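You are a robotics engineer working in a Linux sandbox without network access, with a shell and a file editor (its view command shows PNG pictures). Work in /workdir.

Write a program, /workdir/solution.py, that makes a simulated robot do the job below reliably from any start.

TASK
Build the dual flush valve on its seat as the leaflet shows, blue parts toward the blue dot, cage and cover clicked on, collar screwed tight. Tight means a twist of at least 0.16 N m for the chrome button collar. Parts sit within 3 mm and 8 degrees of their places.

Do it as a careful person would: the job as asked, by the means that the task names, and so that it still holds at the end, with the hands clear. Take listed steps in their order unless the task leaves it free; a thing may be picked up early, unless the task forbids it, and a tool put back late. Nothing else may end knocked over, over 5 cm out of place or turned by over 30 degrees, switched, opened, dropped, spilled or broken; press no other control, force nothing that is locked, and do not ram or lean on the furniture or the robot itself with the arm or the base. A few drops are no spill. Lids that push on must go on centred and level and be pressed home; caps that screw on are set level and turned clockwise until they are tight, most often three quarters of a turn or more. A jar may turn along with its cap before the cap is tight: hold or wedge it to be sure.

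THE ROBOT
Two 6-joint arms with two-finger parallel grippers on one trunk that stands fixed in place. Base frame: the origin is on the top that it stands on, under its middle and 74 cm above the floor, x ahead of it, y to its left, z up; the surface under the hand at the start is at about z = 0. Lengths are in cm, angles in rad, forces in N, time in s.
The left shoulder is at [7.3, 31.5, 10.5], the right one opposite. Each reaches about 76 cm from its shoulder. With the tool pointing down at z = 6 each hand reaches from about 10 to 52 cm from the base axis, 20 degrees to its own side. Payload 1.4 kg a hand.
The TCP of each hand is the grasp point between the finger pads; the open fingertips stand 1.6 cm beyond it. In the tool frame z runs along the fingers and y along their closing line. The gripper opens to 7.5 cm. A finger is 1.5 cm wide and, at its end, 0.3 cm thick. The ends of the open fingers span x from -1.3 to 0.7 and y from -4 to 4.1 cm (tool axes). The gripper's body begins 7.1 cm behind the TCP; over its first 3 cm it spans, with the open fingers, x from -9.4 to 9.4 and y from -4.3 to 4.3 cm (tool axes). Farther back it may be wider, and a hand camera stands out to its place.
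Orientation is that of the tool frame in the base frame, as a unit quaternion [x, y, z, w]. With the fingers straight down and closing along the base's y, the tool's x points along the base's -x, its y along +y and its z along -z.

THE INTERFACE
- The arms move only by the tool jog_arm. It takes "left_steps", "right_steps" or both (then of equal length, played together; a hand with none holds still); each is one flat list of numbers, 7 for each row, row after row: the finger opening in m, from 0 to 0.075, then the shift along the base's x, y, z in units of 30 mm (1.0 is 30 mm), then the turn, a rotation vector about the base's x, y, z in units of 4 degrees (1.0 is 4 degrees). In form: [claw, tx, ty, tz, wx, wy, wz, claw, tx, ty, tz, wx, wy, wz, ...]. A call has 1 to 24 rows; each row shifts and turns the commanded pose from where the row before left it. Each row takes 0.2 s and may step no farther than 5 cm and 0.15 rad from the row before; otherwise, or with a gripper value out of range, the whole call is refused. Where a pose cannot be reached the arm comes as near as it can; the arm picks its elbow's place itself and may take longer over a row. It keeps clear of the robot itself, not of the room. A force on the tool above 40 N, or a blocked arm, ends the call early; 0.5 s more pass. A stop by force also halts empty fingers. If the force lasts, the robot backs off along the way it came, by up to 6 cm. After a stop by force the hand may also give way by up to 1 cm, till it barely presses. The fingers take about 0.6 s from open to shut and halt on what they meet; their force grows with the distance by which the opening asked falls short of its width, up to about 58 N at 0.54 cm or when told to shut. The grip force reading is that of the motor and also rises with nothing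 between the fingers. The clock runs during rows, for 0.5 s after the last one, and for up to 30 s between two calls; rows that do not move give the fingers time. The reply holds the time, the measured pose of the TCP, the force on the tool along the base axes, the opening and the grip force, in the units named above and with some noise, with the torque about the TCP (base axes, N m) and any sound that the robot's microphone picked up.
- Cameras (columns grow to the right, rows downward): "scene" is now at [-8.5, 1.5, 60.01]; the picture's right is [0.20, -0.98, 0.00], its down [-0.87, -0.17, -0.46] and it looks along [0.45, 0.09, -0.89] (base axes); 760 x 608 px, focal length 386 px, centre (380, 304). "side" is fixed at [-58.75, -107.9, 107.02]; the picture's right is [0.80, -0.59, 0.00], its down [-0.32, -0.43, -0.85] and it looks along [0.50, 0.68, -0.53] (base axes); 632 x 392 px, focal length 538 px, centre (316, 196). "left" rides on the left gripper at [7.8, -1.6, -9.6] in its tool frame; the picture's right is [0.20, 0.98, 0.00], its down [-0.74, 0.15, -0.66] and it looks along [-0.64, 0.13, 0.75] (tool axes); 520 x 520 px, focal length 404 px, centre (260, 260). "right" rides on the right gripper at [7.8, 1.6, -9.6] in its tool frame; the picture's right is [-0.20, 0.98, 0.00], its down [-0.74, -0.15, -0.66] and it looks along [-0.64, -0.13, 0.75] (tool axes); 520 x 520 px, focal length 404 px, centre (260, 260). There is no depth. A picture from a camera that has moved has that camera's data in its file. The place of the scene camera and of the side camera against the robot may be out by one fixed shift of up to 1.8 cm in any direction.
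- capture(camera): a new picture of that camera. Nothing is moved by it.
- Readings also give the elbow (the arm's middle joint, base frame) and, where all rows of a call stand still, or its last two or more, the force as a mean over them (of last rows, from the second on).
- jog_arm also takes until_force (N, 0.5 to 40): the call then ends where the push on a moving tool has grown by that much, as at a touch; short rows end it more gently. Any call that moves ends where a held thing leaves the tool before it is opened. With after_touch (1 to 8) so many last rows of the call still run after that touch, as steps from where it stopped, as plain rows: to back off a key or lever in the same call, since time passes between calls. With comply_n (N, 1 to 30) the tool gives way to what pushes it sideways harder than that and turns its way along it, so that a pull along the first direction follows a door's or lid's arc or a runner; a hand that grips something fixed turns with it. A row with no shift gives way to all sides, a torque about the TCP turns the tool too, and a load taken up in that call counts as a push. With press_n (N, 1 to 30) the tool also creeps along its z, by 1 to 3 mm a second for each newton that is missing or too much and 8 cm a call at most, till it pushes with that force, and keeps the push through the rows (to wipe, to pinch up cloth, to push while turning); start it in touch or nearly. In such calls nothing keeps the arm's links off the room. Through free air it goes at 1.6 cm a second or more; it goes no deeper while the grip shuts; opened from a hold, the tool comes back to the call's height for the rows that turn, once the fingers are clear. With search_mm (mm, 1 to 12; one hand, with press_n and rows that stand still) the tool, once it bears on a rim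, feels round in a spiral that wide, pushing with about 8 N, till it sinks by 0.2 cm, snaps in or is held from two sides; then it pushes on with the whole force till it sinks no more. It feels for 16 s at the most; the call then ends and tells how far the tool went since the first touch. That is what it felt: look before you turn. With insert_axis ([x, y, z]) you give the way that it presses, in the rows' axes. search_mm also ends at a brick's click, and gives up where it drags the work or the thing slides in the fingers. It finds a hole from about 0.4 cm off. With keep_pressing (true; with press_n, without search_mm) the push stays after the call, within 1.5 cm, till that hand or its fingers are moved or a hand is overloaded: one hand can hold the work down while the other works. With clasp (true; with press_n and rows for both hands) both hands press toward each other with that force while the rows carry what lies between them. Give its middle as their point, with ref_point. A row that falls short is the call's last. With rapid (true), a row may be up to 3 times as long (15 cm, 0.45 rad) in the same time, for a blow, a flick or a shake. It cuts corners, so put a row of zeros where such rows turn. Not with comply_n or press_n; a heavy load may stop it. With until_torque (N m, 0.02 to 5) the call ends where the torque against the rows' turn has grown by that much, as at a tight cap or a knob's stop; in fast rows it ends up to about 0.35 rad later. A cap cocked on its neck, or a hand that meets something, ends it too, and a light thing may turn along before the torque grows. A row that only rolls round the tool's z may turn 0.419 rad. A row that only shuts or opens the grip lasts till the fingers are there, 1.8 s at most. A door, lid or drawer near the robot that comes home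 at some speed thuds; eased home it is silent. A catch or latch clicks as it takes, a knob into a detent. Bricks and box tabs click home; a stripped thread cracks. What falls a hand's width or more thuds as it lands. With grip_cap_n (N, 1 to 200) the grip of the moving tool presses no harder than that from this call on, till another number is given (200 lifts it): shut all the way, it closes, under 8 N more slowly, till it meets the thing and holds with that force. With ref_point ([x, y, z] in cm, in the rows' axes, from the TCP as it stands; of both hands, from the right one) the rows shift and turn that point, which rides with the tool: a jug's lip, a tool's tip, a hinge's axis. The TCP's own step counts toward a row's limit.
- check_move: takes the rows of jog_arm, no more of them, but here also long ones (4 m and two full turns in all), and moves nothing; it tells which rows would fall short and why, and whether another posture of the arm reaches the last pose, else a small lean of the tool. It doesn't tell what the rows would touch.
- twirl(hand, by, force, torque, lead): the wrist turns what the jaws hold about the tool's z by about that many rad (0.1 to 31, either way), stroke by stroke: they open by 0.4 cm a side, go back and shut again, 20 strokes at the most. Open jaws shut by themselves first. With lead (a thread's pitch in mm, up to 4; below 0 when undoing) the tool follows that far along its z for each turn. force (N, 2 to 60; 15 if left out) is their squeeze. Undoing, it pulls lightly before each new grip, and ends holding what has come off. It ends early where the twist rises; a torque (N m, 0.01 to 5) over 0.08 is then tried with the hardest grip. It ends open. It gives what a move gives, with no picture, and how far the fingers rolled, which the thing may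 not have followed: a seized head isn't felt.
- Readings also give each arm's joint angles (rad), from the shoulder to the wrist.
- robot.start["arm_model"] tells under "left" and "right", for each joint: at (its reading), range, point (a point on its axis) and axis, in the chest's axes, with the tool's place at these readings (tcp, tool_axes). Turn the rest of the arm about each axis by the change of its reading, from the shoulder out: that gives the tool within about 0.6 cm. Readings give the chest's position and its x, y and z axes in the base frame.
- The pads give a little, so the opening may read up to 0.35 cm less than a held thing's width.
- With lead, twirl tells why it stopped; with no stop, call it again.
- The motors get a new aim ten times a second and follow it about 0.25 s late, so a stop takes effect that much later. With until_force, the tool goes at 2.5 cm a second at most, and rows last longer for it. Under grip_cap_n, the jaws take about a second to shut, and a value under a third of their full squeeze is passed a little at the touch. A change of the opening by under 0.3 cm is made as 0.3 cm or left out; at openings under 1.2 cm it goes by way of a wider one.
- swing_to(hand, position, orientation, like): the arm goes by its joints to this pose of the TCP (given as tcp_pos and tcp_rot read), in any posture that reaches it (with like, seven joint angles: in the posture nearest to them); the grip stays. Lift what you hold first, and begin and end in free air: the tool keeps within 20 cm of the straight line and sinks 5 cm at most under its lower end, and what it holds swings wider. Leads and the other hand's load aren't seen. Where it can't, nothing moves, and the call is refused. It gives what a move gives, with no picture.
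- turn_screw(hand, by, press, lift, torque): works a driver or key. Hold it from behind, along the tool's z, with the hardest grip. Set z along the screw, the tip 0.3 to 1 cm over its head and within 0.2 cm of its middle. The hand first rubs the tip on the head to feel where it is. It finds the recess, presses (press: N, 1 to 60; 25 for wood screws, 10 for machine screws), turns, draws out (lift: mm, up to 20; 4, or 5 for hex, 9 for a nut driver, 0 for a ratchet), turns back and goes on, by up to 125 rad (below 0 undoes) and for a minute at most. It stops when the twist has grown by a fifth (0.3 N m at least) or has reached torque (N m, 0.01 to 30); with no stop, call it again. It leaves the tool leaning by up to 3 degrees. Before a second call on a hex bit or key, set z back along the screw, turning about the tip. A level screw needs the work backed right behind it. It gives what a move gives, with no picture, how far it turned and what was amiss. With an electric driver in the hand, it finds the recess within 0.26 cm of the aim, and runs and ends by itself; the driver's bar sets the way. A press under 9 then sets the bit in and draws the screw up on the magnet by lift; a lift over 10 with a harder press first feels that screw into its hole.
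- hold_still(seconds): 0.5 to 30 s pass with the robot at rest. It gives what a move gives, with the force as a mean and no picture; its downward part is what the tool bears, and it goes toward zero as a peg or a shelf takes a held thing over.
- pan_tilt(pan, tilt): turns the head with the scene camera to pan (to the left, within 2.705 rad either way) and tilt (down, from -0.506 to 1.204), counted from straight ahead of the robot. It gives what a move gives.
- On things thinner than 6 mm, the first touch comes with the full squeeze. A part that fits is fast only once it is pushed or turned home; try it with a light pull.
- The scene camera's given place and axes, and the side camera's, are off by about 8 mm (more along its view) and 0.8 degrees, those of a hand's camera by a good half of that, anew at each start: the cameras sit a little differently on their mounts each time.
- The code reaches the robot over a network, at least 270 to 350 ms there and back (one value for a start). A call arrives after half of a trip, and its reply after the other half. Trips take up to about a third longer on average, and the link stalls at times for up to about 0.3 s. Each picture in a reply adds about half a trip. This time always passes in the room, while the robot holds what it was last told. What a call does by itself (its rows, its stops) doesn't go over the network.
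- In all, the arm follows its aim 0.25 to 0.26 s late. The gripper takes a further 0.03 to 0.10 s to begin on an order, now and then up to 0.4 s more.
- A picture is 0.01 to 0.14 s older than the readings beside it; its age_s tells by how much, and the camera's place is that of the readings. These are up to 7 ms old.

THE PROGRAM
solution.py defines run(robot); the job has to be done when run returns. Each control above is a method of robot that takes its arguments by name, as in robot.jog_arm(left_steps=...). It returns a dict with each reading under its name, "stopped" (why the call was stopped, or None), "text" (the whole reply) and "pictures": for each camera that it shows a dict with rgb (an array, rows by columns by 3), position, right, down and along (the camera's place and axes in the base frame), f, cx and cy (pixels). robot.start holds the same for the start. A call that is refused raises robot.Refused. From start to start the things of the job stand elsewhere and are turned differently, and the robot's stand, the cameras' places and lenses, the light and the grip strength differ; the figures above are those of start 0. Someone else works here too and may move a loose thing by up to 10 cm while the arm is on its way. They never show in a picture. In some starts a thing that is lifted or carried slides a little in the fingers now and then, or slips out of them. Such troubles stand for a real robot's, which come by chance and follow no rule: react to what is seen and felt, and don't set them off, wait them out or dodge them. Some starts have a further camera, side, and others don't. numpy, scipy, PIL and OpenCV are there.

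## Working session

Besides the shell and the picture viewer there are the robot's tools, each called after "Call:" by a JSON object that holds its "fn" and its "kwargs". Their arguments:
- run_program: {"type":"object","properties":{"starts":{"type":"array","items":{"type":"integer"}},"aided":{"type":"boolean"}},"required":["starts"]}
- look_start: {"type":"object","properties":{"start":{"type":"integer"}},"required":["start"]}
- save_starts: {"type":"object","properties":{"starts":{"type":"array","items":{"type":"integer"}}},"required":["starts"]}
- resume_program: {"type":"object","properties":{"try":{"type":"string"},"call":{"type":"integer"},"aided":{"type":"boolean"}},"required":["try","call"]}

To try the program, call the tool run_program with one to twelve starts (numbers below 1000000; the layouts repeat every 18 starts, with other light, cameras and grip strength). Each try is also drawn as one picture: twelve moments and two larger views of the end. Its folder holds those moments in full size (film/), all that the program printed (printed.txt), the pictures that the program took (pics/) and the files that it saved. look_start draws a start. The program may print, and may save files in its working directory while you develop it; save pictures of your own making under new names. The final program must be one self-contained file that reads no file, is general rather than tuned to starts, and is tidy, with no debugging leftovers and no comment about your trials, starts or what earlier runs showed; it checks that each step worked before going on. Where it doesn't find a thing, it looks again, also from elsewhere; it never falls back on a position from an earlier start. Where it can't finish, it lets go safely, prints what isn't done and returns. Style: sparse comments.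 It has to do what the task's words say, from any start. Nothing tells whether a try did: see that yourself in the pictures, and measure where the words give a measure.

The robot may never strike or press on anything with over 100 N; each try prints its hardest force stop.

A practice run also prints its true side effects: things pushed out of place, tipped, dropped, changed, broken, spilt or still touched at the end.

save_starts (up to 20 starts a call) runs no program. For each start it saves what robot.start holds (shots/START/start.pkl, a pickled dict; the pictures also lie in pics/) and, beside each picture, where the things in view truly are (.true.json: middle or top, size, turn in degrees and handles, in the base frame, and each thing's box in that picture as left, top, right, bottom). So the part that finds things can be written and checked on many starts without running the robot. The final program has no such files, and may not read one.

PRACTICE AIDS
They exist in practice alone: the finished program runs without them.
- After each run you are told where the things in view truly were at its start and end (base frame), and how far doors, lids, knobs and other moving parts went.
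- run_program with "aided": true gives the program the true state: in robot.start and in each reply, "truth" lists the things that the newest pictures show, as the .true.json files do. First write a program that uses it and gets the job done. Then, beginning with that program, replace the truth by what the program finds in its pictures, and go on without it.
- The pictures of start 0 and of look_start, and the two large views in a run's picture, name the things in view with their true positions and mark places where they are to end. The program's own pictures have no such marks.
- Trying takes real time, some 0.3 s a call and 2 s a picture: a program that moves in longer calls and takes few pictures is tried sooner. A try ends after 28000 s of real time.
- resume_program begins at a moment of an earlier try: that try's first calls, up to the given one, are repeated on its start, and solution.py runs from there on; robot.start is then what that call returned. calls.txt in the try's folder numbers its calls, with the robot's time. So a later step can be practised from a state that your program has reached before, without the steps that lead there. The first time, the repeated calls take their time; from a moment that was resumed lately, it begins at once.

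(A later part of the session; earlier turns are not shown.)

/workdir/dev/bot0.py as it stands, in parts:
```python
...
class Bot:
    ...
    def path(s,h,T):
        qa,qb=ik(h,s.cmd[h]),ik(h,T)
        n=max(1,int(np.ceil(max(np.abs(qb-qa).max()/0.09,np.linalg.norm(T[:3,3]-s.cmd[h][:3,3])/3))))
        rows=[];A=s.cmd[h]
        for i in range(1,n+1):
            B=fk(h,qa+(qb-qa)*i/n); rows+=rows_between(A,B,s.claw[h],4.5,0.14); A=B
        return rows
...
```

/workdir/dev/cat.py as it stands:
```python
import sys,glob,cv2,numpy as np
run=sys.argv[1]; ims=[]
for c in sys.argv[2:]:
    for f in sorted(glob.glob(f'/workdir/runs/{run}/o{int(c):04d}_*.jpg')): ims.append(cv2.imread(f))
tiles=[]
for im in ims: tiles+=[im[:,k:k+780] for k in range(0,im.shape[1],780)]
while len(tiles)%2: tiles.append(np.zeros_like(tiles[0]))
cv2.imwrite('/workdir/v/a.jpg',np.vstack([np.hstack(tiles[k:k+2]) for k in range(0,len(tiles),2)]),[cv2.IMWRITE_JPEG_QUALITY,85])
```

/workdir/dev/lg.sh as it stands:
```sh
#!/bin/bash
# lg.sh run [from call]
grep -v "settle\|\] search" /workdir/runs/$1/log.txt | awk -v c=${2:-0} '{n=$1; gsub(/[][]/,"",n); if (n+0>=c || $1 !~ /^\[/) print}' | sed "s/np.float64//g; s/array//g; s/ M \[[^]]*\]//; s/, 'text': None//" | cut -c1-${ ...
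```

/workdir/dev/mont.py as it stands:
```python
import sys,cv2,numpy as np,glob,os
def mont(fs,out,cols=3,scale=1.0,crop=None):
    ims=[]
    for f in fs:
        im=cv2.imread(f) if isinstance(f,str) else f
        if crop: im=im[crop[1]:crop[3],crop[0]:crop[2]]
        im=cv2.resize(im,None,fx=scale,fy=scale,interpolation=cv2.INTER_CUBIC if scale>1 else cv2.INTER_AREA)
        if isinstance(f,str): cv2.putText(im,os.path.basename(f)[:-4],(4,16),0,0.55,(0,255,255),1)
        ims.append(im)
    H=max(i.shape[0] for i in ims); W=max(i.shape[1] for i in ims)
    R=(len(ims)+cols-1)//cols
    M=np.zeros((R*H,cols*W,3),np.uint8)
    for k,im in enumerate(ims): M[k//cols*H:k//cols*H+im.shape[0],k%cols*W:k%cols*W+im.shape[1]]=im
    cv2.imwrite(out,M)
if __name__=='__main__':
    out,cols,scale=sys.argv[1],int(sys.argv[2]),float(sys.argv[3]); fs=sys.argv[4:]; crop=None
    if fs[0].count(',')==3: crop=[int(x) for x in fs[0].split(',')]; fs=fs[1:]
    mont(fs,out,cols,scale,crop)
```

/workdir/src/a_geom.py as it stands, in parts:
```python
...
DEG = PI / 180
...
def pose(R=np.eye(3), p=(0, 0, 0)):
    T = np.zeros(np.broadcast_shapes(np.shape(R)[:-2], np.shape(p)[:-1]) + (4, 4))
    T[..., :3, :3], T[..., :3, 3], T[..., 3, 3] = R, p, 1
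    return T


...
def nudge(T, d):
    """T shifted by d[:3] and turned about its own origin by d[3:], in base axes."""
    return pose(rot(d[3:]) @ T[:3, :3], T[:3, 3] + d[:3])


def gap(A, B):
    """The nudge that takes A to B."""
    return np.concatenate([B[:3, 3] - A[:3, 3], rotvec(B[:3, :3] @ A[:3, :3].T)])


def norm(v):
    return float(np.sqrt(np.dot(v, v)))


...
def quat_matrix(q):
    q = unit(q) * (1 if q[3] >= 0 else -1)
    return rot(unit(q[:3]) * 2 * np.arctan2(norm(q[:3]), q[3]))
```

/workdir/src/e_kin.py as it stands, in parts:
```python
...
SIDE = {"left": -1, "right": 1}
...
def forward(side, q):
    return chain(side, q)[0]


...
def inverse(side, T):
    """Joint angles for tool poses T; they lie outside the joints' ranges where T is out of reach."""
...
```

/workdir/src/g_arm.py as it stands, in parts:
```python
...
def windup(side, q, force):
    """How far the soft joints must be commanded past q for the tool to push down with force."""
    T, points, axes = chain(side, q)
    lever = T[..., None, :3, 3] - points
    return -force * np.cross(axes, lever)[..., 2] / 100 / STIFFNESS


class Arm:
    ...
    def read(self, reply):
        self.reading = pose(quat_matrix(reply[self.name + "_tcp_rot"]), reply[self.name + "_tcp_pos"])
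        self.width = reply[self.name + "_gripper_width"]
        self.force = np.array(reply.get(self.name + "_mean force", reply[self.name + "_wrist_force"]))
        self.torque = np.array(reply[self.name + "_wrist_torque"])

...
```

```bash
cd /workdir; grep -n "found\|search" runs/046_start55/log.txt | head -8 | cut -c1-600; n=$(grep "===== blue button" runs/046_start55/log.txt | head -1 | sed 's/\[\([0-9]*\)\].*/\1/'); dev/lg.sh 046_start55 $n 220 | grep -v "hover\|sink\|settle" | head -70
```

```text
1:[4] search {'low': {}}
3:[38] search {'low': {'rod stand': 0.43, 'cage': 0.33}}
4:[40] search {'low': {'rod stand': 0.49, 'cage': 0.39}}
5:[42] search {'low': {'rod stand': 0.5, 'cage': 0.39}}
6:[45] search {'low': {'rod stand': 0.5, 'cage': 0.39}}
7:[48] search {'low': {'rod stand': 0.5}}
8:[49] found {'leaflet': [64.3, -15.3], 'seat': [33.6, -7.8], 'rod stand': [28.0, -31.5], 'nest': [36.0, 7.2], 'washer': [45.7, 24.0], 'lift tube': [43.5, -26.3], 'cage': [18.8, -47.4], 'blue float': [30.4, 12.3], 'green float': [17.1, -14.3], 'cover': [22.7, -1.7], 'blue push rod': [28.0, -29.4], 'green push rod': [28.1, -33.6], 'collar': [27.7, -21.8], 'blue button': [31.1, 27.2], 'green button': [38.1, -44.7]}
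312:[484] search {'low': {'blue button': 0.0}}
[432] placed collar own 0.51/268 base 0.63/173
[432]   result collar [-0.0 0.6 0.4mm -0.6 -0.0 -0.0deg]
[432] ===== blue button 802s
[432] plan blue button left cost 2.0+3.0 tilt 45 tcp z 3.08 at [30.12 26.88  0.  ]  []
[435] inspect blue button score 0.60 edges 0.68 95 moved [-3.6 6.3 4.0mm 0.4 0.2 -1.5deg] z 0.41
[438]   reach {} [-1.1 -0.1 -0.7mm -0.1 0.2 -0.1deg] F [-0.7  1.   0.8] w 4.22
[439]   gripped {}  F [0.18 0.47 1.1 ] w 1.89
[445] VIEW [0.38, 0.48] [-1.6 -1.9 -1.9mm 0.1 -0.0 -0.0deg]
[445] SLIP blue button 0.25 -> 0.47 [8.7 -0.4 -4.3mm -1.3 14.4 -0.1deg]
[445] held blue button own 0.41/32 base 0.76/32 grip [0.2 0.3 0.1mm -0.6 0.3 0.5deg] local [1.9 2.0 1.8mm -0.1 0.1 -0.0deg]
[449] VIEW [0.27, 0.46] [-3.5 -1.0 -2.7mm -0.3 -0.5 -0.2deg]
[449] held blue button own 0.36/32 base 0.62/40 grip [0.1 -0.1 -0.0mm 0.2 0.1 0.0deg] local [4.4 1.4 1.7mm 0.3 0.6 0.4deg]
[451] VIEW [0.26, 0.46] [-2.8 -1.9 -2.9mm -0.3 -0.5 0.3deg]
[451] held blue button own 0.39/31 base 0.66/34 grip [-0.3 -0.1 0.1mm 0.2 -0.3 -0.2deg] local [3.5 1.3 1.8mm 0.3 0.5 -0.0deg]
[453] VIEW [0.27, 0.45] [-3.5 -1.2 -2.5mm -0.3 -0.5 -0.1deg]
[453] held blue button own 0.29/48 base 0.70/38 grip [-1.9 0.3 1.2mm -0.1 -3.0 -0.4deg] local [4.4 1.5 1.5mm 0.3 0.4 0.4deg]
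[457] VIEW [0.22, 0.51] [-2.2 -0.9 -2.2mm 0.2 0.3 -0.5deg]
[457] SLIP blue button 0.28 -> 0.44 [8.1 -0.5 -6.1mm -0.7 10.7 1.3deg]
[457] held blue button own 0.39/41 base 0.64/73 grip [-0.1 0.1 0.2mm -0.2 -0.1 0.8deg] local [2.0 2.1 2.8mm -0.2 -0.3 0.5deg]
[459] VIEW [0.28, 0.47] [-3.6 -1.4 -3.5mm -0.3 -0.7 0.0deg]
[459] SLIP blue button 0.28 -> 0.29 [-12.4 1.5 19.0mm 0.5 -5.1 0.2deg]
[459] held blue button own 0.33/26 base 0.63/33 grip [-1.3 0.0 1.8mm 0.5 -0.2 -0.6deg] local [4.8 1.4 2.0mm 0.3 0.8 0.1deg]
[466] TROUBLE the blue button cannot be lined up
[467] TROUBLE no place to set the blue button down
[468] TROUBLE no place to set the blue button down
[469] TROUBLE no place to set the blue button down
[470] plan blue button right cost 1.6+1.1 tilt 30 tcp z 3.20 at [35.76 -7.66 17.03]  []
[475] inspect blue button score 0.11 edges 0.11 48 moved [1.4 -1.3 1.3mm -1.9 1.7 0.6deg] z 17.16
[475] TROUBLE the blue button is not where it was seen
[476] TROUBLE no place to set the blue button down
[477] TROUBLE no place to set the blue button down
[478] TROUBLE no place to set the blue button down
[491] TROUBLE no grasp brings the blue button to its place
[492] TROUBLE no place to set the blue button down
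[493] TROUBLE no place to set the blue button down
[494] TROUBLE no place to set the blue button down
[512] plan blue button left cost 2.0+3.0 tilt 45 tcp z 3.08 at [36.   73.5  -0.05]  []
[513]    REPLY None ['heard: thud']
[515] inspect blue button score 0.01 edges 0.00 93 moved [-0.7 4.8 -1.2mm -0.8 -0.4 -0.3deg] z -0.16
[515] TROUBLE the blue button is not where it was seen
[516] TROUBLE no place to set the blue button down
[517] TROUBLE no place to set the blue button down
[518] TROUBLE no place to set the blue button down
[533] plan blue button right cost 2.4+1.3 tilt 25 tcp z 3.21 at [ -4.87 -62.21   0.03]  []
[536] inspect blue button score 0.14 edges 0.16 94 moved [-4.2 -1.1 1.9mm -0.3 -0.3 -0.5deg] z 0.23
[536] TROUBLE the blue button is not where it was seen
[537] TROUBLE no place to set the blue button down
[538] TROUBLE no place to set the blue button down
[539] TROUBLE no place to set the blue button down
[548] plan blue button right cost 3.0+1.3 tilt 25 tcp z 3.21 at [ 37.8  -42.73   0.  ]  []
[550] inspect blue button score 0.45 edges 0.64 61 moved [10.8 -25.4 2.9mm 0.4 -0.9 -154.7deg] z 0.29
[550] plan blue button right cost 1.7+1.1 tilt 20 tcp z 3.22 at [ 38.87 -45.27   0.29]  []
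[553] inspect blue button score 0.42 edges 0.53 67 moved [-0.8 -2.2 0.1mm 0.6 0.2 -0.9deg] z 0.30
[556]   reach {} [-0.5 -1.0 0.5mm 0.1 0.3 0.1deg] F [-0.2 -0.7  0.3] w 4.2
[557]   gripped {}  F [-0.73  0.09  0.44] w 1.91
[564] SLIP blue button 0.23 -> 0.24 [-1.0 0.1 1.0mm 0.9 1.9 -0.3deg]
[564] held blue button own 0.23/69 0.49/40 base 0.59/192 0.55/53 grip [-0.3 0.0 0.4mm -0.2 -0.2 0.2deg] local [1.2 -0.6 1.4mm 0.1 -0.1 -0.1deg]
[567] SLIP blue button 0.25 -> 0.25 [-0.1 0.0 0.4mm -0.3 -0.3 -0.5deg]
[567] held blue button own 0.28/76 0.53/39 base 0.63/175 0.53/53 grip [-0.0 -0.0 0.1mm -0.1 -0.2 0.1deg] local [1.6 -0.3 1.6mm -0.0 -0.1 -0.1deg]
[569]   sunk {'height': -0.09, 'release': 0.0, 'askew': 0.0}  F [1.82 2.12 4.11] w 1.91
[574] placed blue button own 0.36/76 0.53/40 base 0.64/166 0.55/53
[574]   result blue button [-0.6 -0.8 0.2mm 4.0 -1.3 1.1deg]
[574] ===== green button 986s
[574] plan green button right cost 0.8+0.9 tilt 20 tcp z 3.22 at [ 39.16 -45.01   0.  ]  []
[576] inspect green button score 0.00 edges 0.00 84 moved [3.9 -2.4 0.3mm 0.5 0.5 -0.1deg] z 0.03
[576] TROUBLE the green button is not where it was seen
[577] TROUBLE no place to set the blue button down
[578] TROUBLE no place to set the blue button down
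[579] TROUBLE no place to set the blue button down
[621] inspect green button score 0.78 edges 0.72 22 moved [3.9 -4.7 5.8mm -9.5 -23.5 4.5deg] z 0.57
```

```bash
cd /workdir; python3 dev/cat.py 046_start55 435 445 449 457
```

```text
(no output)
```

View /workdir/v/a.jpg

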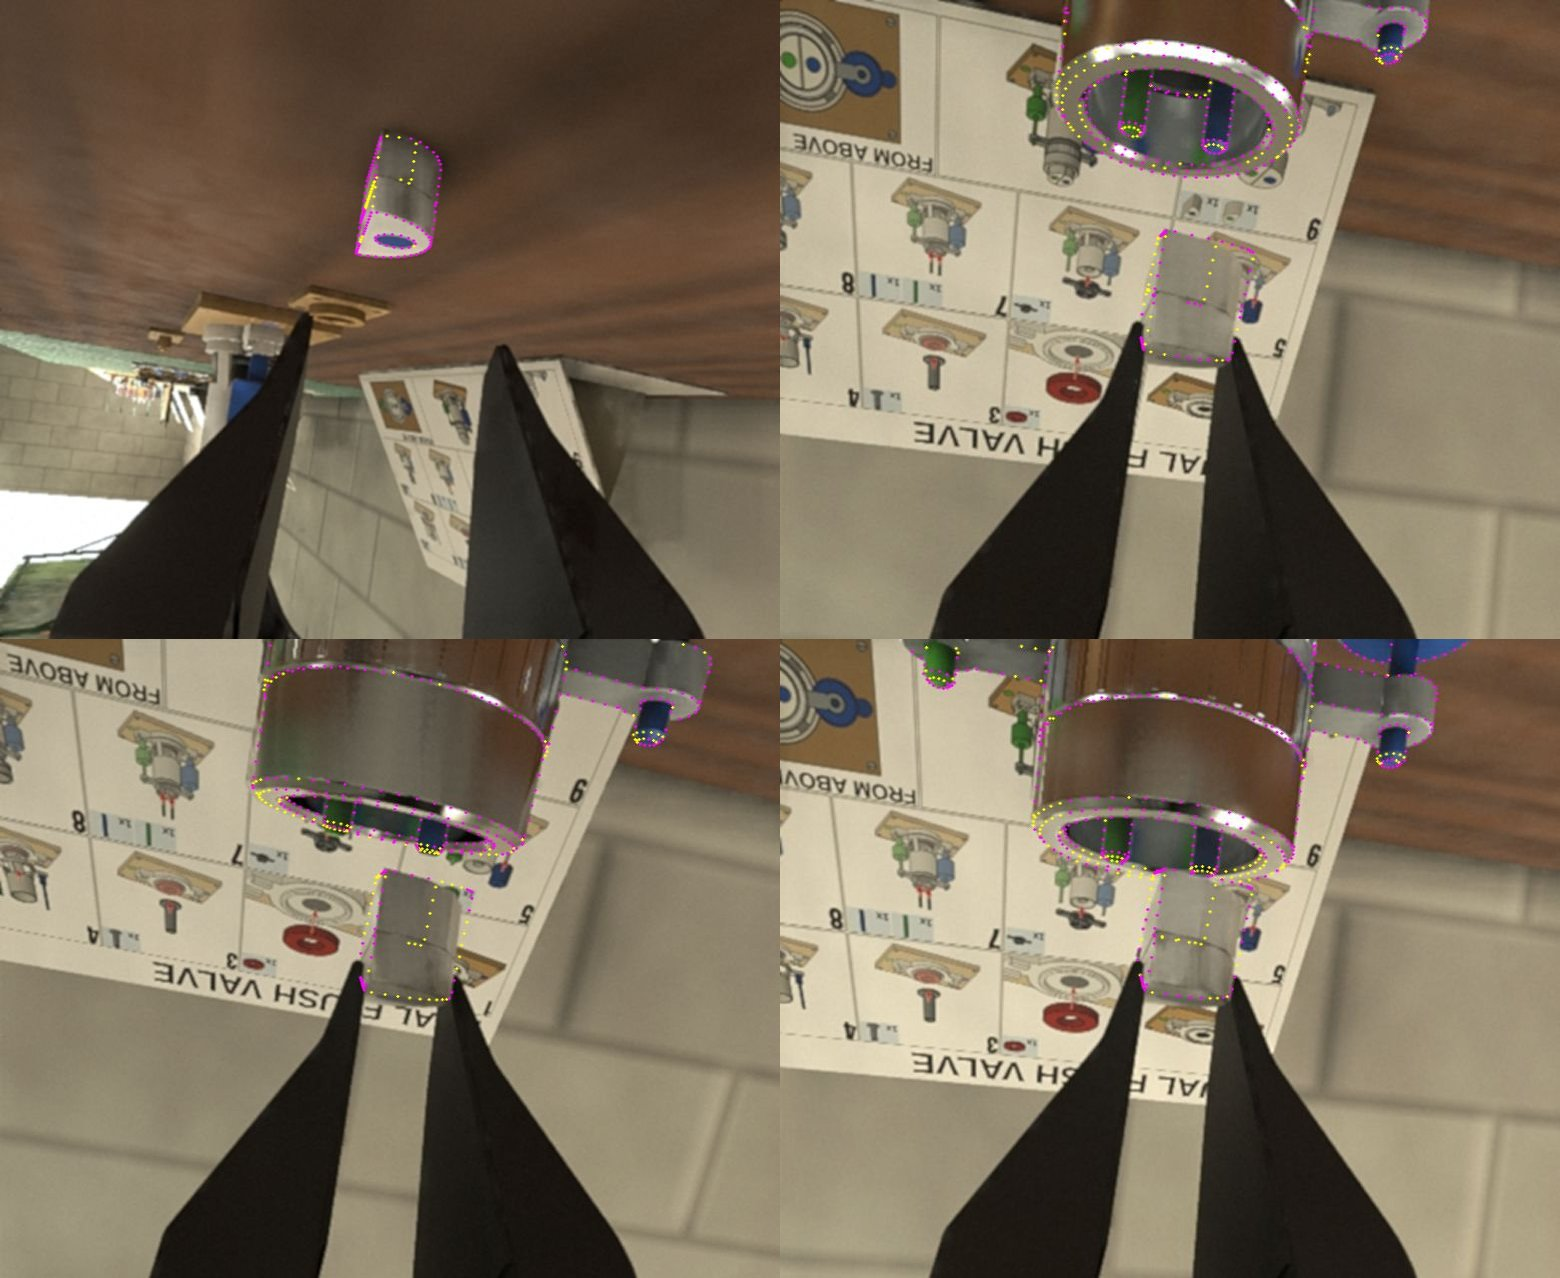

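```bash
cd /workdir/dev; cat > t32.py <<'EOF'
exec(open('lib.py').read())
import re
np.set_printoptions(precision=2,suppress=True,linewidth=200)
# every press: commanded offset vs. reading
for run in sorted(glob.glob('/workdir/runs/04[3-6]_*')):
    J={c:(k,r) for c,k,r in pickle.load(open(run+'/jogs.pkl','rb'))}
    last=None
    L=open(run+'/log.txt').read().splitlines()
    for i,l in enumerate(L):
        m=re.match(r"\[(\d+)\]\s+pressed \{'force': (\d+)",l); b=re.match(r"\[(\d+)\].*REPLY.*blocked",l)
        if (m and not (i+1<len(L) and 'pressed' in L[i+1] or i+2<len(L) and 'snap' in L[i+1] and 'pressed' in L[i+2])) or b:
            c=int((m or b)[1]); k,r=J[c]; n='left' if 'left_steps' in k else 'right'
            T=pose(quat_matrix(r[n+'_tcp_rot']),r[n+'_tcp_pos']); q=inverse(SIDE[n],T); f=int(m[2]) if m else 20
            w=windup(SIDE[n],q,f); d=gap(T,forward(SIDE[n],q+w))
            print(os.path.basename(run),c,n[0],'BLOCK' if b else '',f,'lean %.0f'%(np.arccos(-T[2,2])/DEG),'wind',w,'off %.1f cm %.0f deg'%(norm(d[:3]),norm(d[3:])/DEG),'Fz %.1f'%r[n+'_wrist_force'][2])
EOF
python3 t32.py
```

```text
043_start27 170 r  32 lean 22 wind [-0.    0.11  0.1   0.09  0.07 -0.01] off 8.1 cm 18 deg Fz 22.6
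043_start27 384 l  32 lean 30 wind [-0.    0.16  0.13  0.29  0.01  0.  ] off 14.7 cm 33 deg Fz 22.7
043_start28 199 l  37 lean 23 wind [-0.    0.15  0.13  0.2   0.02  0.  ] off 12.3 cm 28 deg Fz 25.6
043_start28 280 l  32 lean 19 wind [-0.    0.13  0.11  0.12 -0.    0.  ] off 9.1 cm 21 deg Fz 25.3
043_start29 228 r  32 lean 14 wind [-0.    0.09  0.1   0.06 -0.    0.  ] off 6.3 cm 14 deg Fz 23.2
043_start29 328 r  26 lean 11 wind [-0.    0.07  0.08  0.    0.    0.  ] off 4.1 cm 9 deg Fz 20.9
043_start30 199 l  32 lean 26 wind [-0.    0.13  0.12  0.21  0.05  0.  ] off 11.8 cm 27 deg Fz 22.3
043_start30 275 l  32 lean 22 wind [-0.    0.13  0.11  0.18  0.   -0.  ] off 10.4 cm 24 deg Fz 24.1
043_start30 519 l  37 lean 27 wind [-0.    0.15  0.14  0.28  0.01 -0.  ] off 13.4 cm 33 deg Fz 28.0
043_start30 558 l  37 lean 26 wind [-0.    0.15  0.14  0.28  0.01 -0.  ] off 13.3 cm 32 deg Fz 27.8
043_start30 597 l  37 lean 26 wind [-0.    0.15  0.14  0.28  0.01 -0.  ] off 13.4 cm 33 deg Fz 29.0
043_start30 636 l  37 lean 26 wind [-0.    0.15  0.14  0.28  0.01 -0.  ] off 13.4 cm 33 deg Fz 29.4
043_start30 675 l  37 lean 26 wind [-0.    0.15  0.14  0.28  0.   -0.  ] off 13.3 cm 33 deg Fz 29.0
043_start30 714 l  37 lean 27 wind [-0.    0.15  0.14  0.28  0.   -0.  ] off 13.5 cm 33 deg Fz 28.6
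043_start30 753 l  37 lean 27 wind [-0.    0.15  0.14  0.28  0.   -0.  ] off 13.5 cm 33 deg Fz 30.7
043_start30 792 l  37 lean 27 wind [-0.    0.15  0.14  0.28  0.   -0.  ] off 13.4 cm 33 deg Fz 27.8
043_start31 163 l  26 lean 23 wind [-0.    0.11  0.09  0.15 -0.01 -0.  ] off 8.9 cm 20 deg Fz 21.3
043_start31 247 l  32 lean 17 wind [-0.    0.13  0.11  0.1   0.   -0.  ] off 8.6 cm 19 deg Fz 25.4
043_start32 148 l  32 lean 17 wind [-0.    0.11  0.1   0.08  0.02 -0.  ] off 7.4 cm 16 deg Fz 23.8
043_start32 254 l  26 lean 12 wind [-0.    0.09  0.08  0.02 -0.    0.  ] off 4.9 cm 11 deg Fz 21.8
044_start33 165 r  26 lean 35 wind [-0.    0.12  0.11  0.3   0.02 -0.01] off 13.7 cm 30 deg Fz 20.5
044_start33 261 l  26 lean 17 wind [-0.    0.09  0.09  0.09  0.01 -0.  ] off 6.2 cm 15 deg Fz 20.8
044_start34 174 r  37 lean 23 wind [-0.    0.13  0.13  0.18  0.06 -0.01] off 11.0 cm 26 deg Fz 24.9
044_start34 264 l  32 lean 25 wind [-0.    0.16  0.12  0.22 -0.01 -0.  ] off 12.6 cm 28 deg Fz 24.3
044_start35 153 l  26 lean 16 wind [-0.    0.07  0.08  0.02  0.02 -0.01] off 4.7 cm 10 deg Fz 19.3
044_start35 244 l  26 lean 11 wind [-0.    0.08  0.08  0.   -0.01  0.  ] off 4.2 cm 9 deg Fz 20.8
044_start36 154 l  32 lean 19 wind [-0.    0.08  0.11  0.11  0.02 -0.  ] off 7.3 cm 17 deg Fz 24.7
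044_start36 243 l  32 lean 15 wind [-0.    0.08  0.1   0.07  0.   -0.  ] off 5.8 cm 14 deg Fz 26.0
044_start37 290 r  37 lean 21 wind [-0.    0.13  0.12  0.13  0.05  0.  ] off 9.9 cm 22 deg Fz 28.1
044_start37 306 r  26 lean 13 wind [-0.    0.09  0.08  0.03 -0.   -0.  ] off 5.9 cm 12 deg Fz 23.6
044_start46 154 l  32 lean 23 wind [-0.    0.13  0.11  0.18  0.03  0.  ] off 10.9 cm 24 deg Fz 22.2
044_start46 234 l  32 lean 19 wind [-0.    0.13  0.11  0.13 -0.    0.  ] off 9.3 cm 21 deg Fz 25.8
044_start47 238 r  32 lean 14 wind [-0.    0.09  0.1   0.06  0.   -0.  ] off 6.2 cm 14 deg Fz 22.2
044_start47 337 r  26 lean 10 wind [-0.    0.07  0.08  0.    0.01 -0.  ] off 4.0 cm 9 deg Fz 22.1
044_start48 227 r  32 lean 25 wind [-0.    0.14  0.11  0.18  0.05 -0.  ] off 11.4 cm 25 deg Fz 24.3
044_start48 310 l  32 lean 25 wind [-0.    0.13  0.12  0.23 -0.   -0.  ] off 11.5 cm 27 deg Fz 26.8
046_start39 150 r  32 lean 21 wind [-0.    0.12  0.11  0.15  0.02 -0.  ] off 9.5 cm 21 deg Fz 23.6
046_start39 245 l  32 lean 27 wind [-0.    0.16  0.12  0.24  0.01  0.  ] off 13.2 cm 30 deg Fz 25.1
046_start40 150 l  32 lean 21 wind [-0.    0.1   0.11  0.13  0.05 -0.01] off 8.5 cm 20 deg Fz 23.6
046_start40 235 l  32 lean 17 wind [-0.    0.11  0.11  0.1   0.02 -0.01] off 7.3 cm 18 deg Fz 26.2
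046_start41 196 l  26 lean 16 wind [-0.    0.09  0.08  0.06  0.01 -0.  ] off 6.1 cm 13 deg Fz 20.0
046_start41 302 l  26 lean 16 wind [-0.    0.09  0.08  0.06  0.01 -0.  ] off 5.8 cm 13 deg Fz 22.4
046_start42 192 r  14 lean 47 wind [-0.    0.09  0.06  0.22  0.03 -0.  ] off 11.4 cm 21 deg Fz 9.4
046_start42 193 r BLOCK 20 lean 49 wind [-0.    0.13  0.09  0.32  0.04 -0.  ] off 16.3 cm 31 deg Fz 1.4
046_start42 250 r  14 lean 47 wind [-0.    0.09  0.07  0.23  0.01 -0.  ] off 11.7 cm 22 deg Fz 8.5
046_start42 251 r BLOCK 20 lean 49 wind [-0.    0.13  0.09  0.33  0.02 -0.  ] off 16.7 cm 32 deg Fz 0.4
046_start42 315 r  14 lean 45 wind [-0.    0.09  0.06  0.22 -0.   -0.  ] off 11.1 cm 21 deg Fz 12.0
046_start42 316 r BLOCK 20 lean 47 wind [-0.    0.13  0.09  0.32 -0.   -0.  ] off 15.8 cm 31 deg Fz 0.8
046_start42 360 r  14 lean 48 wind [-0.    0.09  0.07  0.23  0.   -0.  ] off 11.9 cm 22 deg Fz 8.7
046_start42 361 r BLOCK 20 lean 49 wind [-0.    0.13  0.1   0.34  0.   -0.  ] off 16.9 cm 32 deg Fz 3.0
046_start42 409 r  14 lean 47 wind [-0.    0.09  0.07  0.23  0.01 -0.  ] off 11.7 cm 22 deg Fz 7.2
046_start42 410 r BLOCK 20 lean 49 wind [-0.    0.13  0.09  0.33  0.02 -0.  ] off 16.7 cm 32 deg Fz 2.2
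046_start43 150 r  32 lean 23 wind [-0.    0.14  0.11  0.17  0.04 -0.01] off 11.1 cm 24 deg Fz 23.5
046_start43 303 l  32 lean 20 wind [-0.    0.13  0.1   0.1  -0.04  0.01] off 8.6 cm 19 deg Fz 25.4
046_start44 182 l  32 lean 17 wind [-0.    0.11  0.1   0.07  0.03 -0.  ] off 7.4 cm 16 deg Fz 23.5
046_start44 269 l  26 lean 13 wind [-0.    0.09  0.08  0.04  0.   -0.  ] off 5.3 cm 12 deg Fz 21.5
046_start45 171 r  26 lean 17 wind [-0.    0.09  0.08  0.06  0.02 -0.  ] off 6.3 cm 13 deg Fz 19.9
046_start45 260 l  32 lean 31 wind [-0.    0.16  0.13  0.3   0.    0.  ] off 14.8 cm 34 deg Fz 25.4
046_start55 173 r  26 lean 18 wind [-0.    0.09  0.08  0.07  0.02 -0.  ] off 6.8 cm 14 deg Fz 20.3
046_start55 261 r  26 lean 14 wind [-0.    0.09  0.08  0.04 -0.    0.  ] off 5.7 cm 13 deg Fz 22.7
```

```bash
cd /workdir/dev; cat > t33.py <<'EOF'
exec(open('lib.py').read())
np.set_printoptions(precision=2,suppress=True,linewidth=200)
run=sys.argv[1]; a,b=int(sys.argv[2]),int(sys.argv[3])
for c,k,r in pickle.load(open(f'/workdir/runs/{run}/jogs.pkl','rb')):
    if a<=c<=b:
        n='left' if 'left_steps' in k else 'right'
        T=pose(quat_matrix(r[n+'_tcp_rot']),r[n+'_tcp_pos']); q=inverse(SIDE[n],T); s=np.array(k[n+'_steps']).reshape(-1,7)
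        print(c,n[0],len(s),'sum',s[:,1:4].sum(0)*3,'pos',T[:3,3],'q',q,'F',np.array(r[n+'_wrist_force']),'elbow',r[n+'_elbow'],r['stopped'] or '')
EOF
python3 t33.py 046_start42 114 135; python3 t33.py 046_start42 190 194; cd ..; python3 dev/cat.py 046_start42 116 135 154 165
```

```text
114 r 7 sum [-1.13 -4.09  2.52] pos [ 27.34 -23.48  11.63] q [-0.49 -0.09  2.41  1.13  0.64  1.18] F [-1.2  2.5 -0.6] elbow [5.6, -29.82, 36.81] 
115 l 16 sum [ -5.   -37.85   0.11] pos [ 28.51 -15.57  14.01] q [ 1.07  0.65  0.95  1.04  1.33 -0.45] F [-1.5  1.8 -1.1] elbow [14.62, 14.31, 31.59] 
117 l 4 sum [-0.31 -1.15 -2.64] pos [ 28.2 -16.9  11.9] q [ 1.09  0.67  1.    0.95  1.33 -0.43] F [0.5 0.  1.5] elbow [14.6, 13.7, 31.1] 
118 l 6 sum [ 0.26 -0.36 -0.72] pos [ 28.42 -17.35  11.38] q [ 1.09  0.68  1.    0.93  1.34 -0.43] F [-0.3  0.8  1.7] elbow [14.6, 13.5, 31.01] 
119 l 8 sum [ 0.11 -1.64 -1.45] pos [ 28.43 -18.72   9.55] q [ 1.1   0.74  0.98  0.9   1.34 -0.42] F [-1.1  3.1 -1.2] elbow [14.99, 12.31, 30.01] 
120 l 4 sum [0.33 2.1  3.87] pos [ 28.63 -17.11  11.51] q [ 1.08  0.69  0.99  0.95  1.32 -0.43] F [ 3.  -3.9  0.1] elbow [14.78, 13.52, 30.9] 
121 l 6 sum [-0.55 -0.68 -2.02] pos [ 28.36 -17.63  11.32] q [ 1.09  0.69  1.    0.92  1.33 -0.43] F [ 0.  -0.1  1.5] elbow [14.7, 13.31, 30.88] 
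122 l 8 sum [ 0.14 -1.51 -1.42] pos [ 28.29 -18.83   9.83] q [ 1.1   0.73  0.98  0.89  1.34 -0.42] F [-1.1  1.6  0.4] elbow [14.9, 12.4, 30.11] 
123 l 4 sum [0.3  2.17 3.65] pos [ 28.51 -17.17  11.59] q [ 1.08  0.69  0.99  0.95  1.33 -0.43] F [-0.2 -1.4 -0.5] elbow [14.82, 13.4, 30.91] 
124 l 6 sum [-0.47 -0.65 -2.05] pos [ 28.32 -17.59  11.47] q [ 1.09  0.69  0.99  0.93  1.33 -0.44] F [ 0.4 -0.4  0.7] elbow [14.67, 13.41, 30.92] 
125 l 8 sum [ 0.16 -1.53 -1.49] pos [ 28.23 -18.89   9.86] q [ 1.1   0.74  0.98  0.89  1.34 -0.42] F [-1.2  3.4 -0.2] elbow [14.9, 12.39, 30.08] 
126 l 4 sum [0.3  2.17 3.67] pos [ 28.54 -17.26  12.27] q [ 1.08  0.68  0.98  0.95  1.33 -0.43] F [ 2.4 -5.7  1.8] elbow [14.7, 13.62, 31.01] 
127 l 6 sum [-0.44 -0.69 -2.19] pos [ 28.26 -17.71  11.59] q [ 1.09  0.68  1.    0.92  1.33 -0.43] F [0.6 0.9 1.4] elbow [14.62, 13.41, 31.0] 
128 l 8 sum [ 0.19 -1.48 -1.55] pos [ 28.28 -18.92   9.9 ] q [ 1.11  0.73  0.98  0.89  1.34 -0.42] F [-0.9  2.4 -1.1] elbow [14.8, 12.4, 30.1] 
129 l 4 sum [0.28 2.08 3.47] pos [ 28.41 -17.5   11.8 ] q [ 1.09  0.69  0.98  0.94  1.33 -0.43] F [ 2.4 -3.   0.1] elbow [14.7, 13.4, 30.9] 
130 l 2 sum [0. 0. 0.] pos [ 28.42 -17.49  11.78] q [ 1.09  0.69  0.98  0.94  1.33 -0.43] F [ 0.1 -2.4  0.6] elbow [14.7, 13.4, 30.9] 
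131 l 6 sum [-0.16 -0.07  1.46] pos [ 28.34 -17.37  14.78] q [ 1.09  0.7   0.84  1.06  1.33 -0.43] F [-2.1  3.3 -1.8] elbow [14.8, 13.2, 30.7] 
132 r 2 sum [0. 0. 0.] pos [ 27.46 -23.64  11.68] q [-0.49 -0.09  2.4   1.13  0.64  1.18] F [0.  1.4 0.2] elbow [5.6, -29.82, 36.81] 
133 r 22 sum [-26.1  -37.53  17.64] pos [  1.55 -61.36  29.14] q [-1.69 -0.02  1.21  1.36  1.62  0.04] F [ 0.3  0.4 -0.3] elbow [5.79, -31.4, 36.91] 
134 l 11 sum [-1.1   0.31 -1.8 ] pos [ 27.21 -16.77  13.25] q [1.15 0.69 0.91 1.03 1.62 0.08] F [-1.1  2.4 -1.2] elbow [13.58, 12.9, 30.9] 
190 r 2 sum [0. 0. 0.] pos [32.37 22.22 10.48] q [ 1.05  0.67  1.2   0.43  1.34 -0.19] F [0.9 0.6 5.2] elbow [15.2, -14.0, 31.21] 
191 r 14 sum [-1.42 -3.71 -3.6 ] pos [32.4  21.93 10.31] q [ 1.05  0.68  1.17  0.47  1.33 -0.19] F [0.4 3.9 3.4] elbow [15.29, -13.79, 31.01] 
192 r 7 sum [-1.41 -2.8  -3.56] pos [32.26 21.76 10.03] q [ 1.05  0.68  1.18  0.48  1.33 -0.2 ] F [2.2 6.4 9.4] elbow [15.29, -13.8, 30.9] 
193 r 7 sum [-1.55 -3.06 -3.  ] pos [32.37 22.15 10.55] q [ 1.05  0.68  1.18  0.45  1.33 -0.19] F [1.6 0.5 1.4] elbow [15.18, -13.9, 31.0] stopped in row 7 (right hand): the arm was blocked; the commanded pose is now the measured one
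194 l 2 sum [0. 0. 0.] pos [ 0.07 60.95 27.98] q [-1.75 -0.02  1.25  1.36  1.58 -0.01] F [ 0.2  0.1 -0.6] elbow [5.71, 31.59, 36.9] 
```

View /workdir/v/a.jpg

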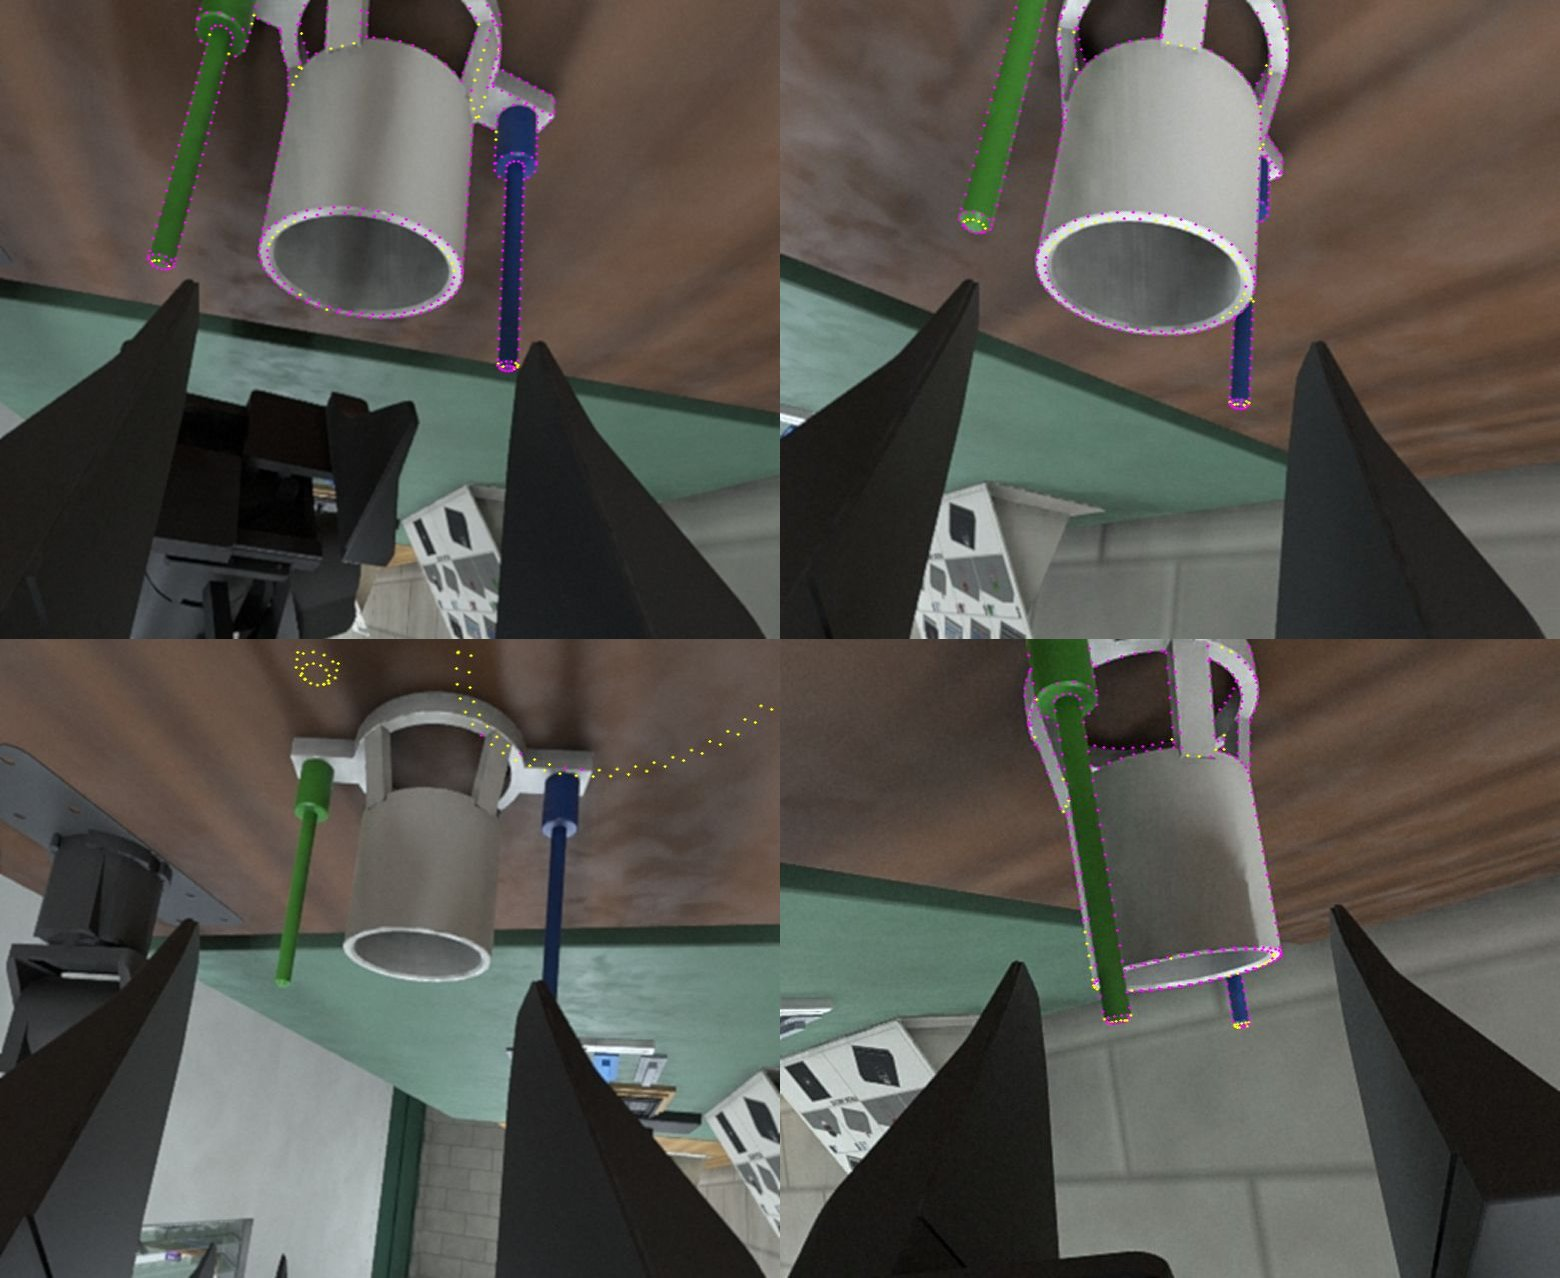

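```bash
cd /workdir/dev; cat > t34.py <<'EOF'
exec(open('lib.py').read())
np.set_printoptions(precision=1,suppress=True,linewidth=200)
def traces(run):
    st=pickle.load(open(f'/workdir/runs/{run}/start.pkl','rb'))
    rd=lambda r,n: pose(quat_matrix(r[n+'_tcp_rot']),r[n+'_tcp_pos'])
    aim={n:rd(st,n) for n in SIDE}; lastq={n:inverse(SIDE[n],aim[n]) for n in SIDE}; lastc=dict(lastq)
    for c,k,r in pickle.load(open(f'/workdir/runs/{run}/jogs.pkl','rb')):
        n='left' if 'left_steps' in k else 'right'; T=rd(r,n)
        for s in np.array(k[n+'_steps']).reshape(-1,7): aim[n]=nudge(aim[n],np.r_[s[1:4]*3,s[4:]*4*DEG])
        q=inverse(SIDE[n],T); cq=inverse(SIDE[n],aim[n])
        yield c,n,k,r,q,q-lastq[n],cq-lastc[n],cq-q
        lastq[n]=q; lastc[n]=cq
        if r['stopped'] or 'press_n' in k: aim[n]=T; lastc[n]=q
if __name__=='__main__':
    run=sys.argv[1]; a,b=int(sys.argv[2]),int(sys.argv[3])
    for c,n,k,r,q,dq,dc,lag in traces(run):
        if a<=c<=b: print(c,n[0],len(k[n+'_steps'])//7,'cmd',dc*1e3,'moved',dq*1e3,'lag',lag*1e3)
EOF
python3 t34.py 046_start42 115 147 | grep " l "; grep -h "reach {}" ../runs/04[3-6]*/log.txt | wc -l;  for d in ../runs/04[3-6]*; do awk -v d=$(basename $d) '/reach \{\}/{n++; l=$0} /gripped|TROUBLE/{if(n>=3) print d,n,l; n=0}' $d/log.txt; done | cut -c1-150
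```

```text
115 l 16 cmd [ 803.1  578.2 -741.9 -204.5 -224.1 -461.4] moved [ 795.   568.7 -743.1 -187.3 -220.6 -461.8] lag [  7.   13.8 -38.6  21.7  -6.1  -6.5]
117 l 4 cmd [ 13.   21.8  71.2 -95.3  -2.5  26.6] moved [ 16.3  24.4  48.5 -84.6   0.7  20.5] lag [  3.8  11.2 -15.9  11.   -9.3  -0.4]
118 l 6 cmd [  4.2  14.6   3.9 -21.8  18.    3.7] moved [  3.   10.3   6.5 -26.8   8.4  -0.9] lag [  4.9  15.5 -18.4  15.9   0.3   4.2]
119 l 8 cmd [ 12.7  50.4 -20.8 -50.5   4.6  11.6] moved [ 11.1  59.  -26.7 -32.3   0.6  10.9] lag [  6.5   7.  -12.5  -2.3   4.3   4.9]
120 l 4 cmd [-29.4 -83.9  -8.   82.5 -24.2 -26.6] moved [-20.5 -54.   11.2  51.  -11.9  -9.5] lag [ -2.4 -23.  -31.7  29.3  -8.1 -12.2]
121 l 6 cmd [ 20.1  27.7  27.3 -37.5  18.2  13.7] moved [ 12.2  -0.3  12.1 -25.6   9.2  -1.8] lag [  5.4   4.9 -16.5  17.3   1.    3.3]
122 l 8 cmd [ 11.4  47.7 -17.8 -48.3   5.6  11.6] moved [ 11.9  46.1 -17.4 -32.    3.8   9.8] lag [  4.9   6.5 -16.8   1.1   2.8   5. ]
123 l 4 cmd [-29.4 -79.7  -9.3  86.2 -24.3 -26.5] moved [-20.5 -47.1   4.6  58.4 -10.1 -10.9] lag [ -4.  -26.1 -30.8  28.9 -11.3 -10.6]
124 l 6 cmd [ 18.4  27.8  28.1 -38.2  18.3  15. ] moved [  7.2  -0.1   9.  -20.6   0.1  -3.1] lag [  7.2   1.9 -11.6  11.2   6.8   7.5]
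125 l 8 cmd [ 12.   47.9 -15.4 -51.3   8.5  13.4] moved [ 14.3  47.9 -15.4 -37.9   9.5  18.3] lag [  4.9   1.9 -11.6  -2.2   5.8   2.6]
126 l 4 cmd [-29.4 -79.6 -10.3  86.7 -24.4 -26.3] moved [-21.4 -54.9  -4.2  62.7  -9.9 -14.6] lag [ -3.1 -22.8 -17.6  21.8  -8.6  -9.1]
127 l 6 cmd [ 18.3  31.   28.1 -40.1  18.3  14.7] moved [  9.3   2.9  24.4 -33.2   2.3   2. ] lag [  6.    5.4 -13.9  14.9   7.5   3.5]
128 l 8 cmd [ 11.   49.9 -17.8 -47.3   7.6  10.8] moved [ 13.2  51.1 -19.5 -32.2  13.4  13.9] lag [  3.8   4.2 -12.1  -0.2   1.7   0.5]
129 l 4 cmd [-28.3 -76.2  -8.3  82.6 -23.8 -25.4] moved [-17.2 -46.   -0.2  54.8 -12.1 -13.4] lag [ -7.3 -26.  -20.2  27.5 -10.  -11.6]
130 l 2 cmd [0. 0. 0. 0. 0. 0.] moved [-1.2  1.4 -1.8  1.8 -3.1 -0.5] lag [ -6.2 -27.4 -18.4  25.7  -6.9 -11.1]
131 l 6 cmd [   5.6   52.6 -156.1  123.6    8.     4.2] moved [   1.6   12.  -138.1  114.4    4.4    0.4] lag [ -2.2  13.2 -36.4  35.   -3.3  -7.3]
134 l 11 cmd [ 64.8 -15.   82.1 -44.9 285.1 526.9] moved [ 64.5 -14.1  66.6 -22.  287.5 514.5] lag [ -1.9  12.3 -20.8  12.1  -5.7   5.1]
136 l 4 cmd [  4.2  37.9  74.1 -78.5  24.1  22.8] moved [  2.8  47.1  56.3 -74.2  14.   23.7] lag [-0.5  3.1 -3.   7.7  4.3  4.2]
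137 l 6 cmd [ -5.   14.1   5.1 -19.4 -16.4 -11.8] moved [ -2.3  11.9   4.2 -19.8  -5.3   0.7] lag [-3.3  5.4 -2.2  8.1 -6.7 -8.3]
138 l 7 cmd [ -2.6  51.3 -20.9 -48.9   0.8  -1.8] moved [ -3.6  58.  -17.8 -37.7   1.7  -2.9] lag [-2.3 -1.3 -5.3 -3.1 -7.6 -7.3]
139 l 4 cmd [ 16.  -87.3  -4.8  81.9  13.8  14.6] moved [  6.6 -52.6  -0.4  65.    1.2   3.1] lag [  7.1 -35.9  -9.6  13.7   4.9   4.2]
140 l 6 cmd [-13.9  26.2  27.1 -42.4 -16.7 -12.4] moved [ -2.1  -3.5   8.8 -30.   -2.8  -0.6] lag [-4.6 -6.2  8.7  1.3 -8.9 -7.6]
141 l 7 cmd [ -3.   49.6 -14.6 -48.9   0.7  -1.6] moved [ -4.8  41.1  -2.7 -48.7  -1.6  -1.1] lag [-2.8  2.3 -3.2  1.1 -6.7 -8.1]
142 l 4 cmd [ 16.  -80.9  -4.6  88.   13.8  14.6] moved [  6.2 -51.1  13.4  63.    2.1   4.8] lag [  7.  -27.5 -21.2  26.1   5.    1.7]
143 l 6 cmd [-13.9  32.7  26.3 -35.1 -16.6 -12.6] moved [ -2.6   0.6  14.3 -23.8  -2.3  -1.5] lag [-4.2  4.6 -9.1 14.8 -9.3 -9.3]
144 l 7 cmd [ -2.4  54.3 -26.9 -44.    1.5  -2.6] moved [ -4.6  60.7 -30.1 -28.8  -3.1  -2.8] lag [-2.  -1.9 -6.  -0.4 -4.7 -9.2]
145 l 4 cmd [ 16.  -84.9  -5.4  83.7  13.8  14.6] moved [  8.7 -49.5  -2.7  67.    2.6   4.9] lag [  5.3 -37.2  -8.7  16.2   6.5   0.5]
146 l 6 cmd [-13.9  26.9  27.3 -41.9 -16.7 -12.4] moved [ -4.9  -4.3  24.7 -36.5  -3.1  -3.8] lag [-3.7 -6.  -6.2 10.8 -7.2 -8.1]
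147 l 7 cmd [ -2.   50.6 -21.8 -45.7   3.1  -1.8] moved [ -1.1  46.9 -25.5 -26.4   3.3  -0.3] lag [-4.6 -2.4 -2.5 -8.5 -7.4 -9.6]
383
043_start28 4 [72]   reach {} [-1.1 -0.7 0.5mm -0.1 0.1 -0.0deg] F [ 1.  -0.7  0.2] M [0.   0.05 0.05] w 7.0
043_start28 4 [170]   reach {} [-1.0 1.3 2.7mm 0.0 -0.1 0.2deg] F [ 0.6 -0.8  0.9] M [0.07 0.03 0.04] w 7.31
043_start29 4 [249]   reach {} [1.3 1.3 4.8mm 0.6 -0.5 -0.0deg] F [-1.7 -1.4  0.1] M [-0.01  0.04  0.03] w 5.81
043_start30 4 [150]   reach {} [-0.4 -0.0 1.3mm -0.2 0.0 -0.3deg] F [-2.1  3.2 -0.2] M [-0.02  0.   -0.06] w 7.28
044_start33 4 [58]   reach {} [-0.0 1.1 1.3mm -0.0 -0.1 -0.1deg] F [-0.2 -0.3  1. ] M [0.04 0.01 0.01] w 7.0
044_start34 4 [86]   reach {} [-0.0 -1.3 3.1mm 0.5 -0.5 -0.0deg] F [0.3 0.1 1.3] M [0.01 0.01 0.04] w 4.39
044_start37 4 [392]   reach {} [-0.5 0.3 2.3mm 0.2 0.0 0.2deg] F [0.  0.  0.3] M [0.03 0.02 0.  ] w 5.8
044_start37 4 [498]   reach {} [-1.4 -0.8 0.6mm 0.0 0.1 0.2deg] F [-0.1  0.4  0.2] M [ 0.02 -0.01  0.01] w 5.77
044_start37 4 [576]   reach {} [0.2 1.2 0.8mm 0.1 0.0 -0.1deg] F [-1.2 -0.3  0.7] M [ 0.    0.01 -0.02] w 5.8
044_start37 3 [691]   reach {} [1.0 0.2 1.3mm -0.3 -0.1 -0.0deg] F [0.8 0.3 2. ] M [0.04 0.04 0.  ] w 5.8
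044_start37 4 [909]   reach {} [-0.7 1.5 0.2mm -0.2 0.0 0.2deg] F [-2.2  2.6 -0.3] M [-0.01  0.01  0.03] w 5.8
044_start37 4 [1018]   reach {} [-1.0 1.0 2.4mm -0.0 0.1 0.1deg] F [-0.2  0.2 -0.1] M [0.04 0.02 0.01] w 5.8
044_start46 3 [307]   reach {} [-0.3 1.2 -0.6mm 0.4 0.5 -0.1deg] F [-1.4  1.1  0.4] M [ 0.05  0.07 -0.02] w 7.33
044_start47 4 [108]   reach {} [-1.7 0.5 -0.4mm 0.0 0.1 0.1deg] F [0.8 1.2 1.1] M [-0.01  0.06  0.05] w 4.33
044_start48 4 [118]   reach {} [-0.3 -1.8 10.3mm -0.7 -0.7 -0.4deg] F [-2.1  2.  -0.9] M [ 0.05  0.03 -0.02] w 7.25
044_start48 4 [192]   reach {} [-0.3 -1.5 -0.2mm -0.2 -0.3 -0.1deg] F [0.5 0.2 1. ] M [-0.04  0.05 -0.06] w 7.27
045_start33 3 [575]   reach {} [0.1 0.0 1.3mm 0.2 -0.0 -0.3deg] F [-1.2 -0.5  0. ] M [-0.02  0.02 -0.04] w 6.3
046_start40 4 [256]   reach {} [1.7 1.4 3.6mm -0.3 -0.2 0.0deg] F [-0.2  1.   1.1] M [0.06 0.   0.  ] w 2.82
046_start40 4 [295]   reach {} [0.3 1.2 4.3mm -0.1 -0.2 0.0deg] F [-0.5  0.9  0.9] M [ 0.03  0.   -0.04] w 2.9
046_start42 4 [128]   reach {} [-0.4 -2.4 7.2mm -0.7 -0.5 0.0deg] F [-0.9  2.4 -1.1] M [ 0.01  0.02 -0.02] w 7.29
046_start42 4 [147]   reach {} [0.6 -0.9 8.1mm -0.6 -0.4 0.1deg] F [-2.   3.6 -1.4] M [ 0.03  0.01 -0.03] w 7.29
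046_start44 4 [290]   reach {} [0.2 0.8 0.6mm 0.0 -0.1 -0.0deg] F [-0.9  0.2  1. ] M [ 0.03 -0.01  0.07] w 2.85
046_start44 4 [566]   reach {} [1.0 2.0 3.2mm 0.2 -0.2 0.3deg] F [ 0.5 -0.2  0.4] M [0.06 0.02 0.02] w 6.32
```

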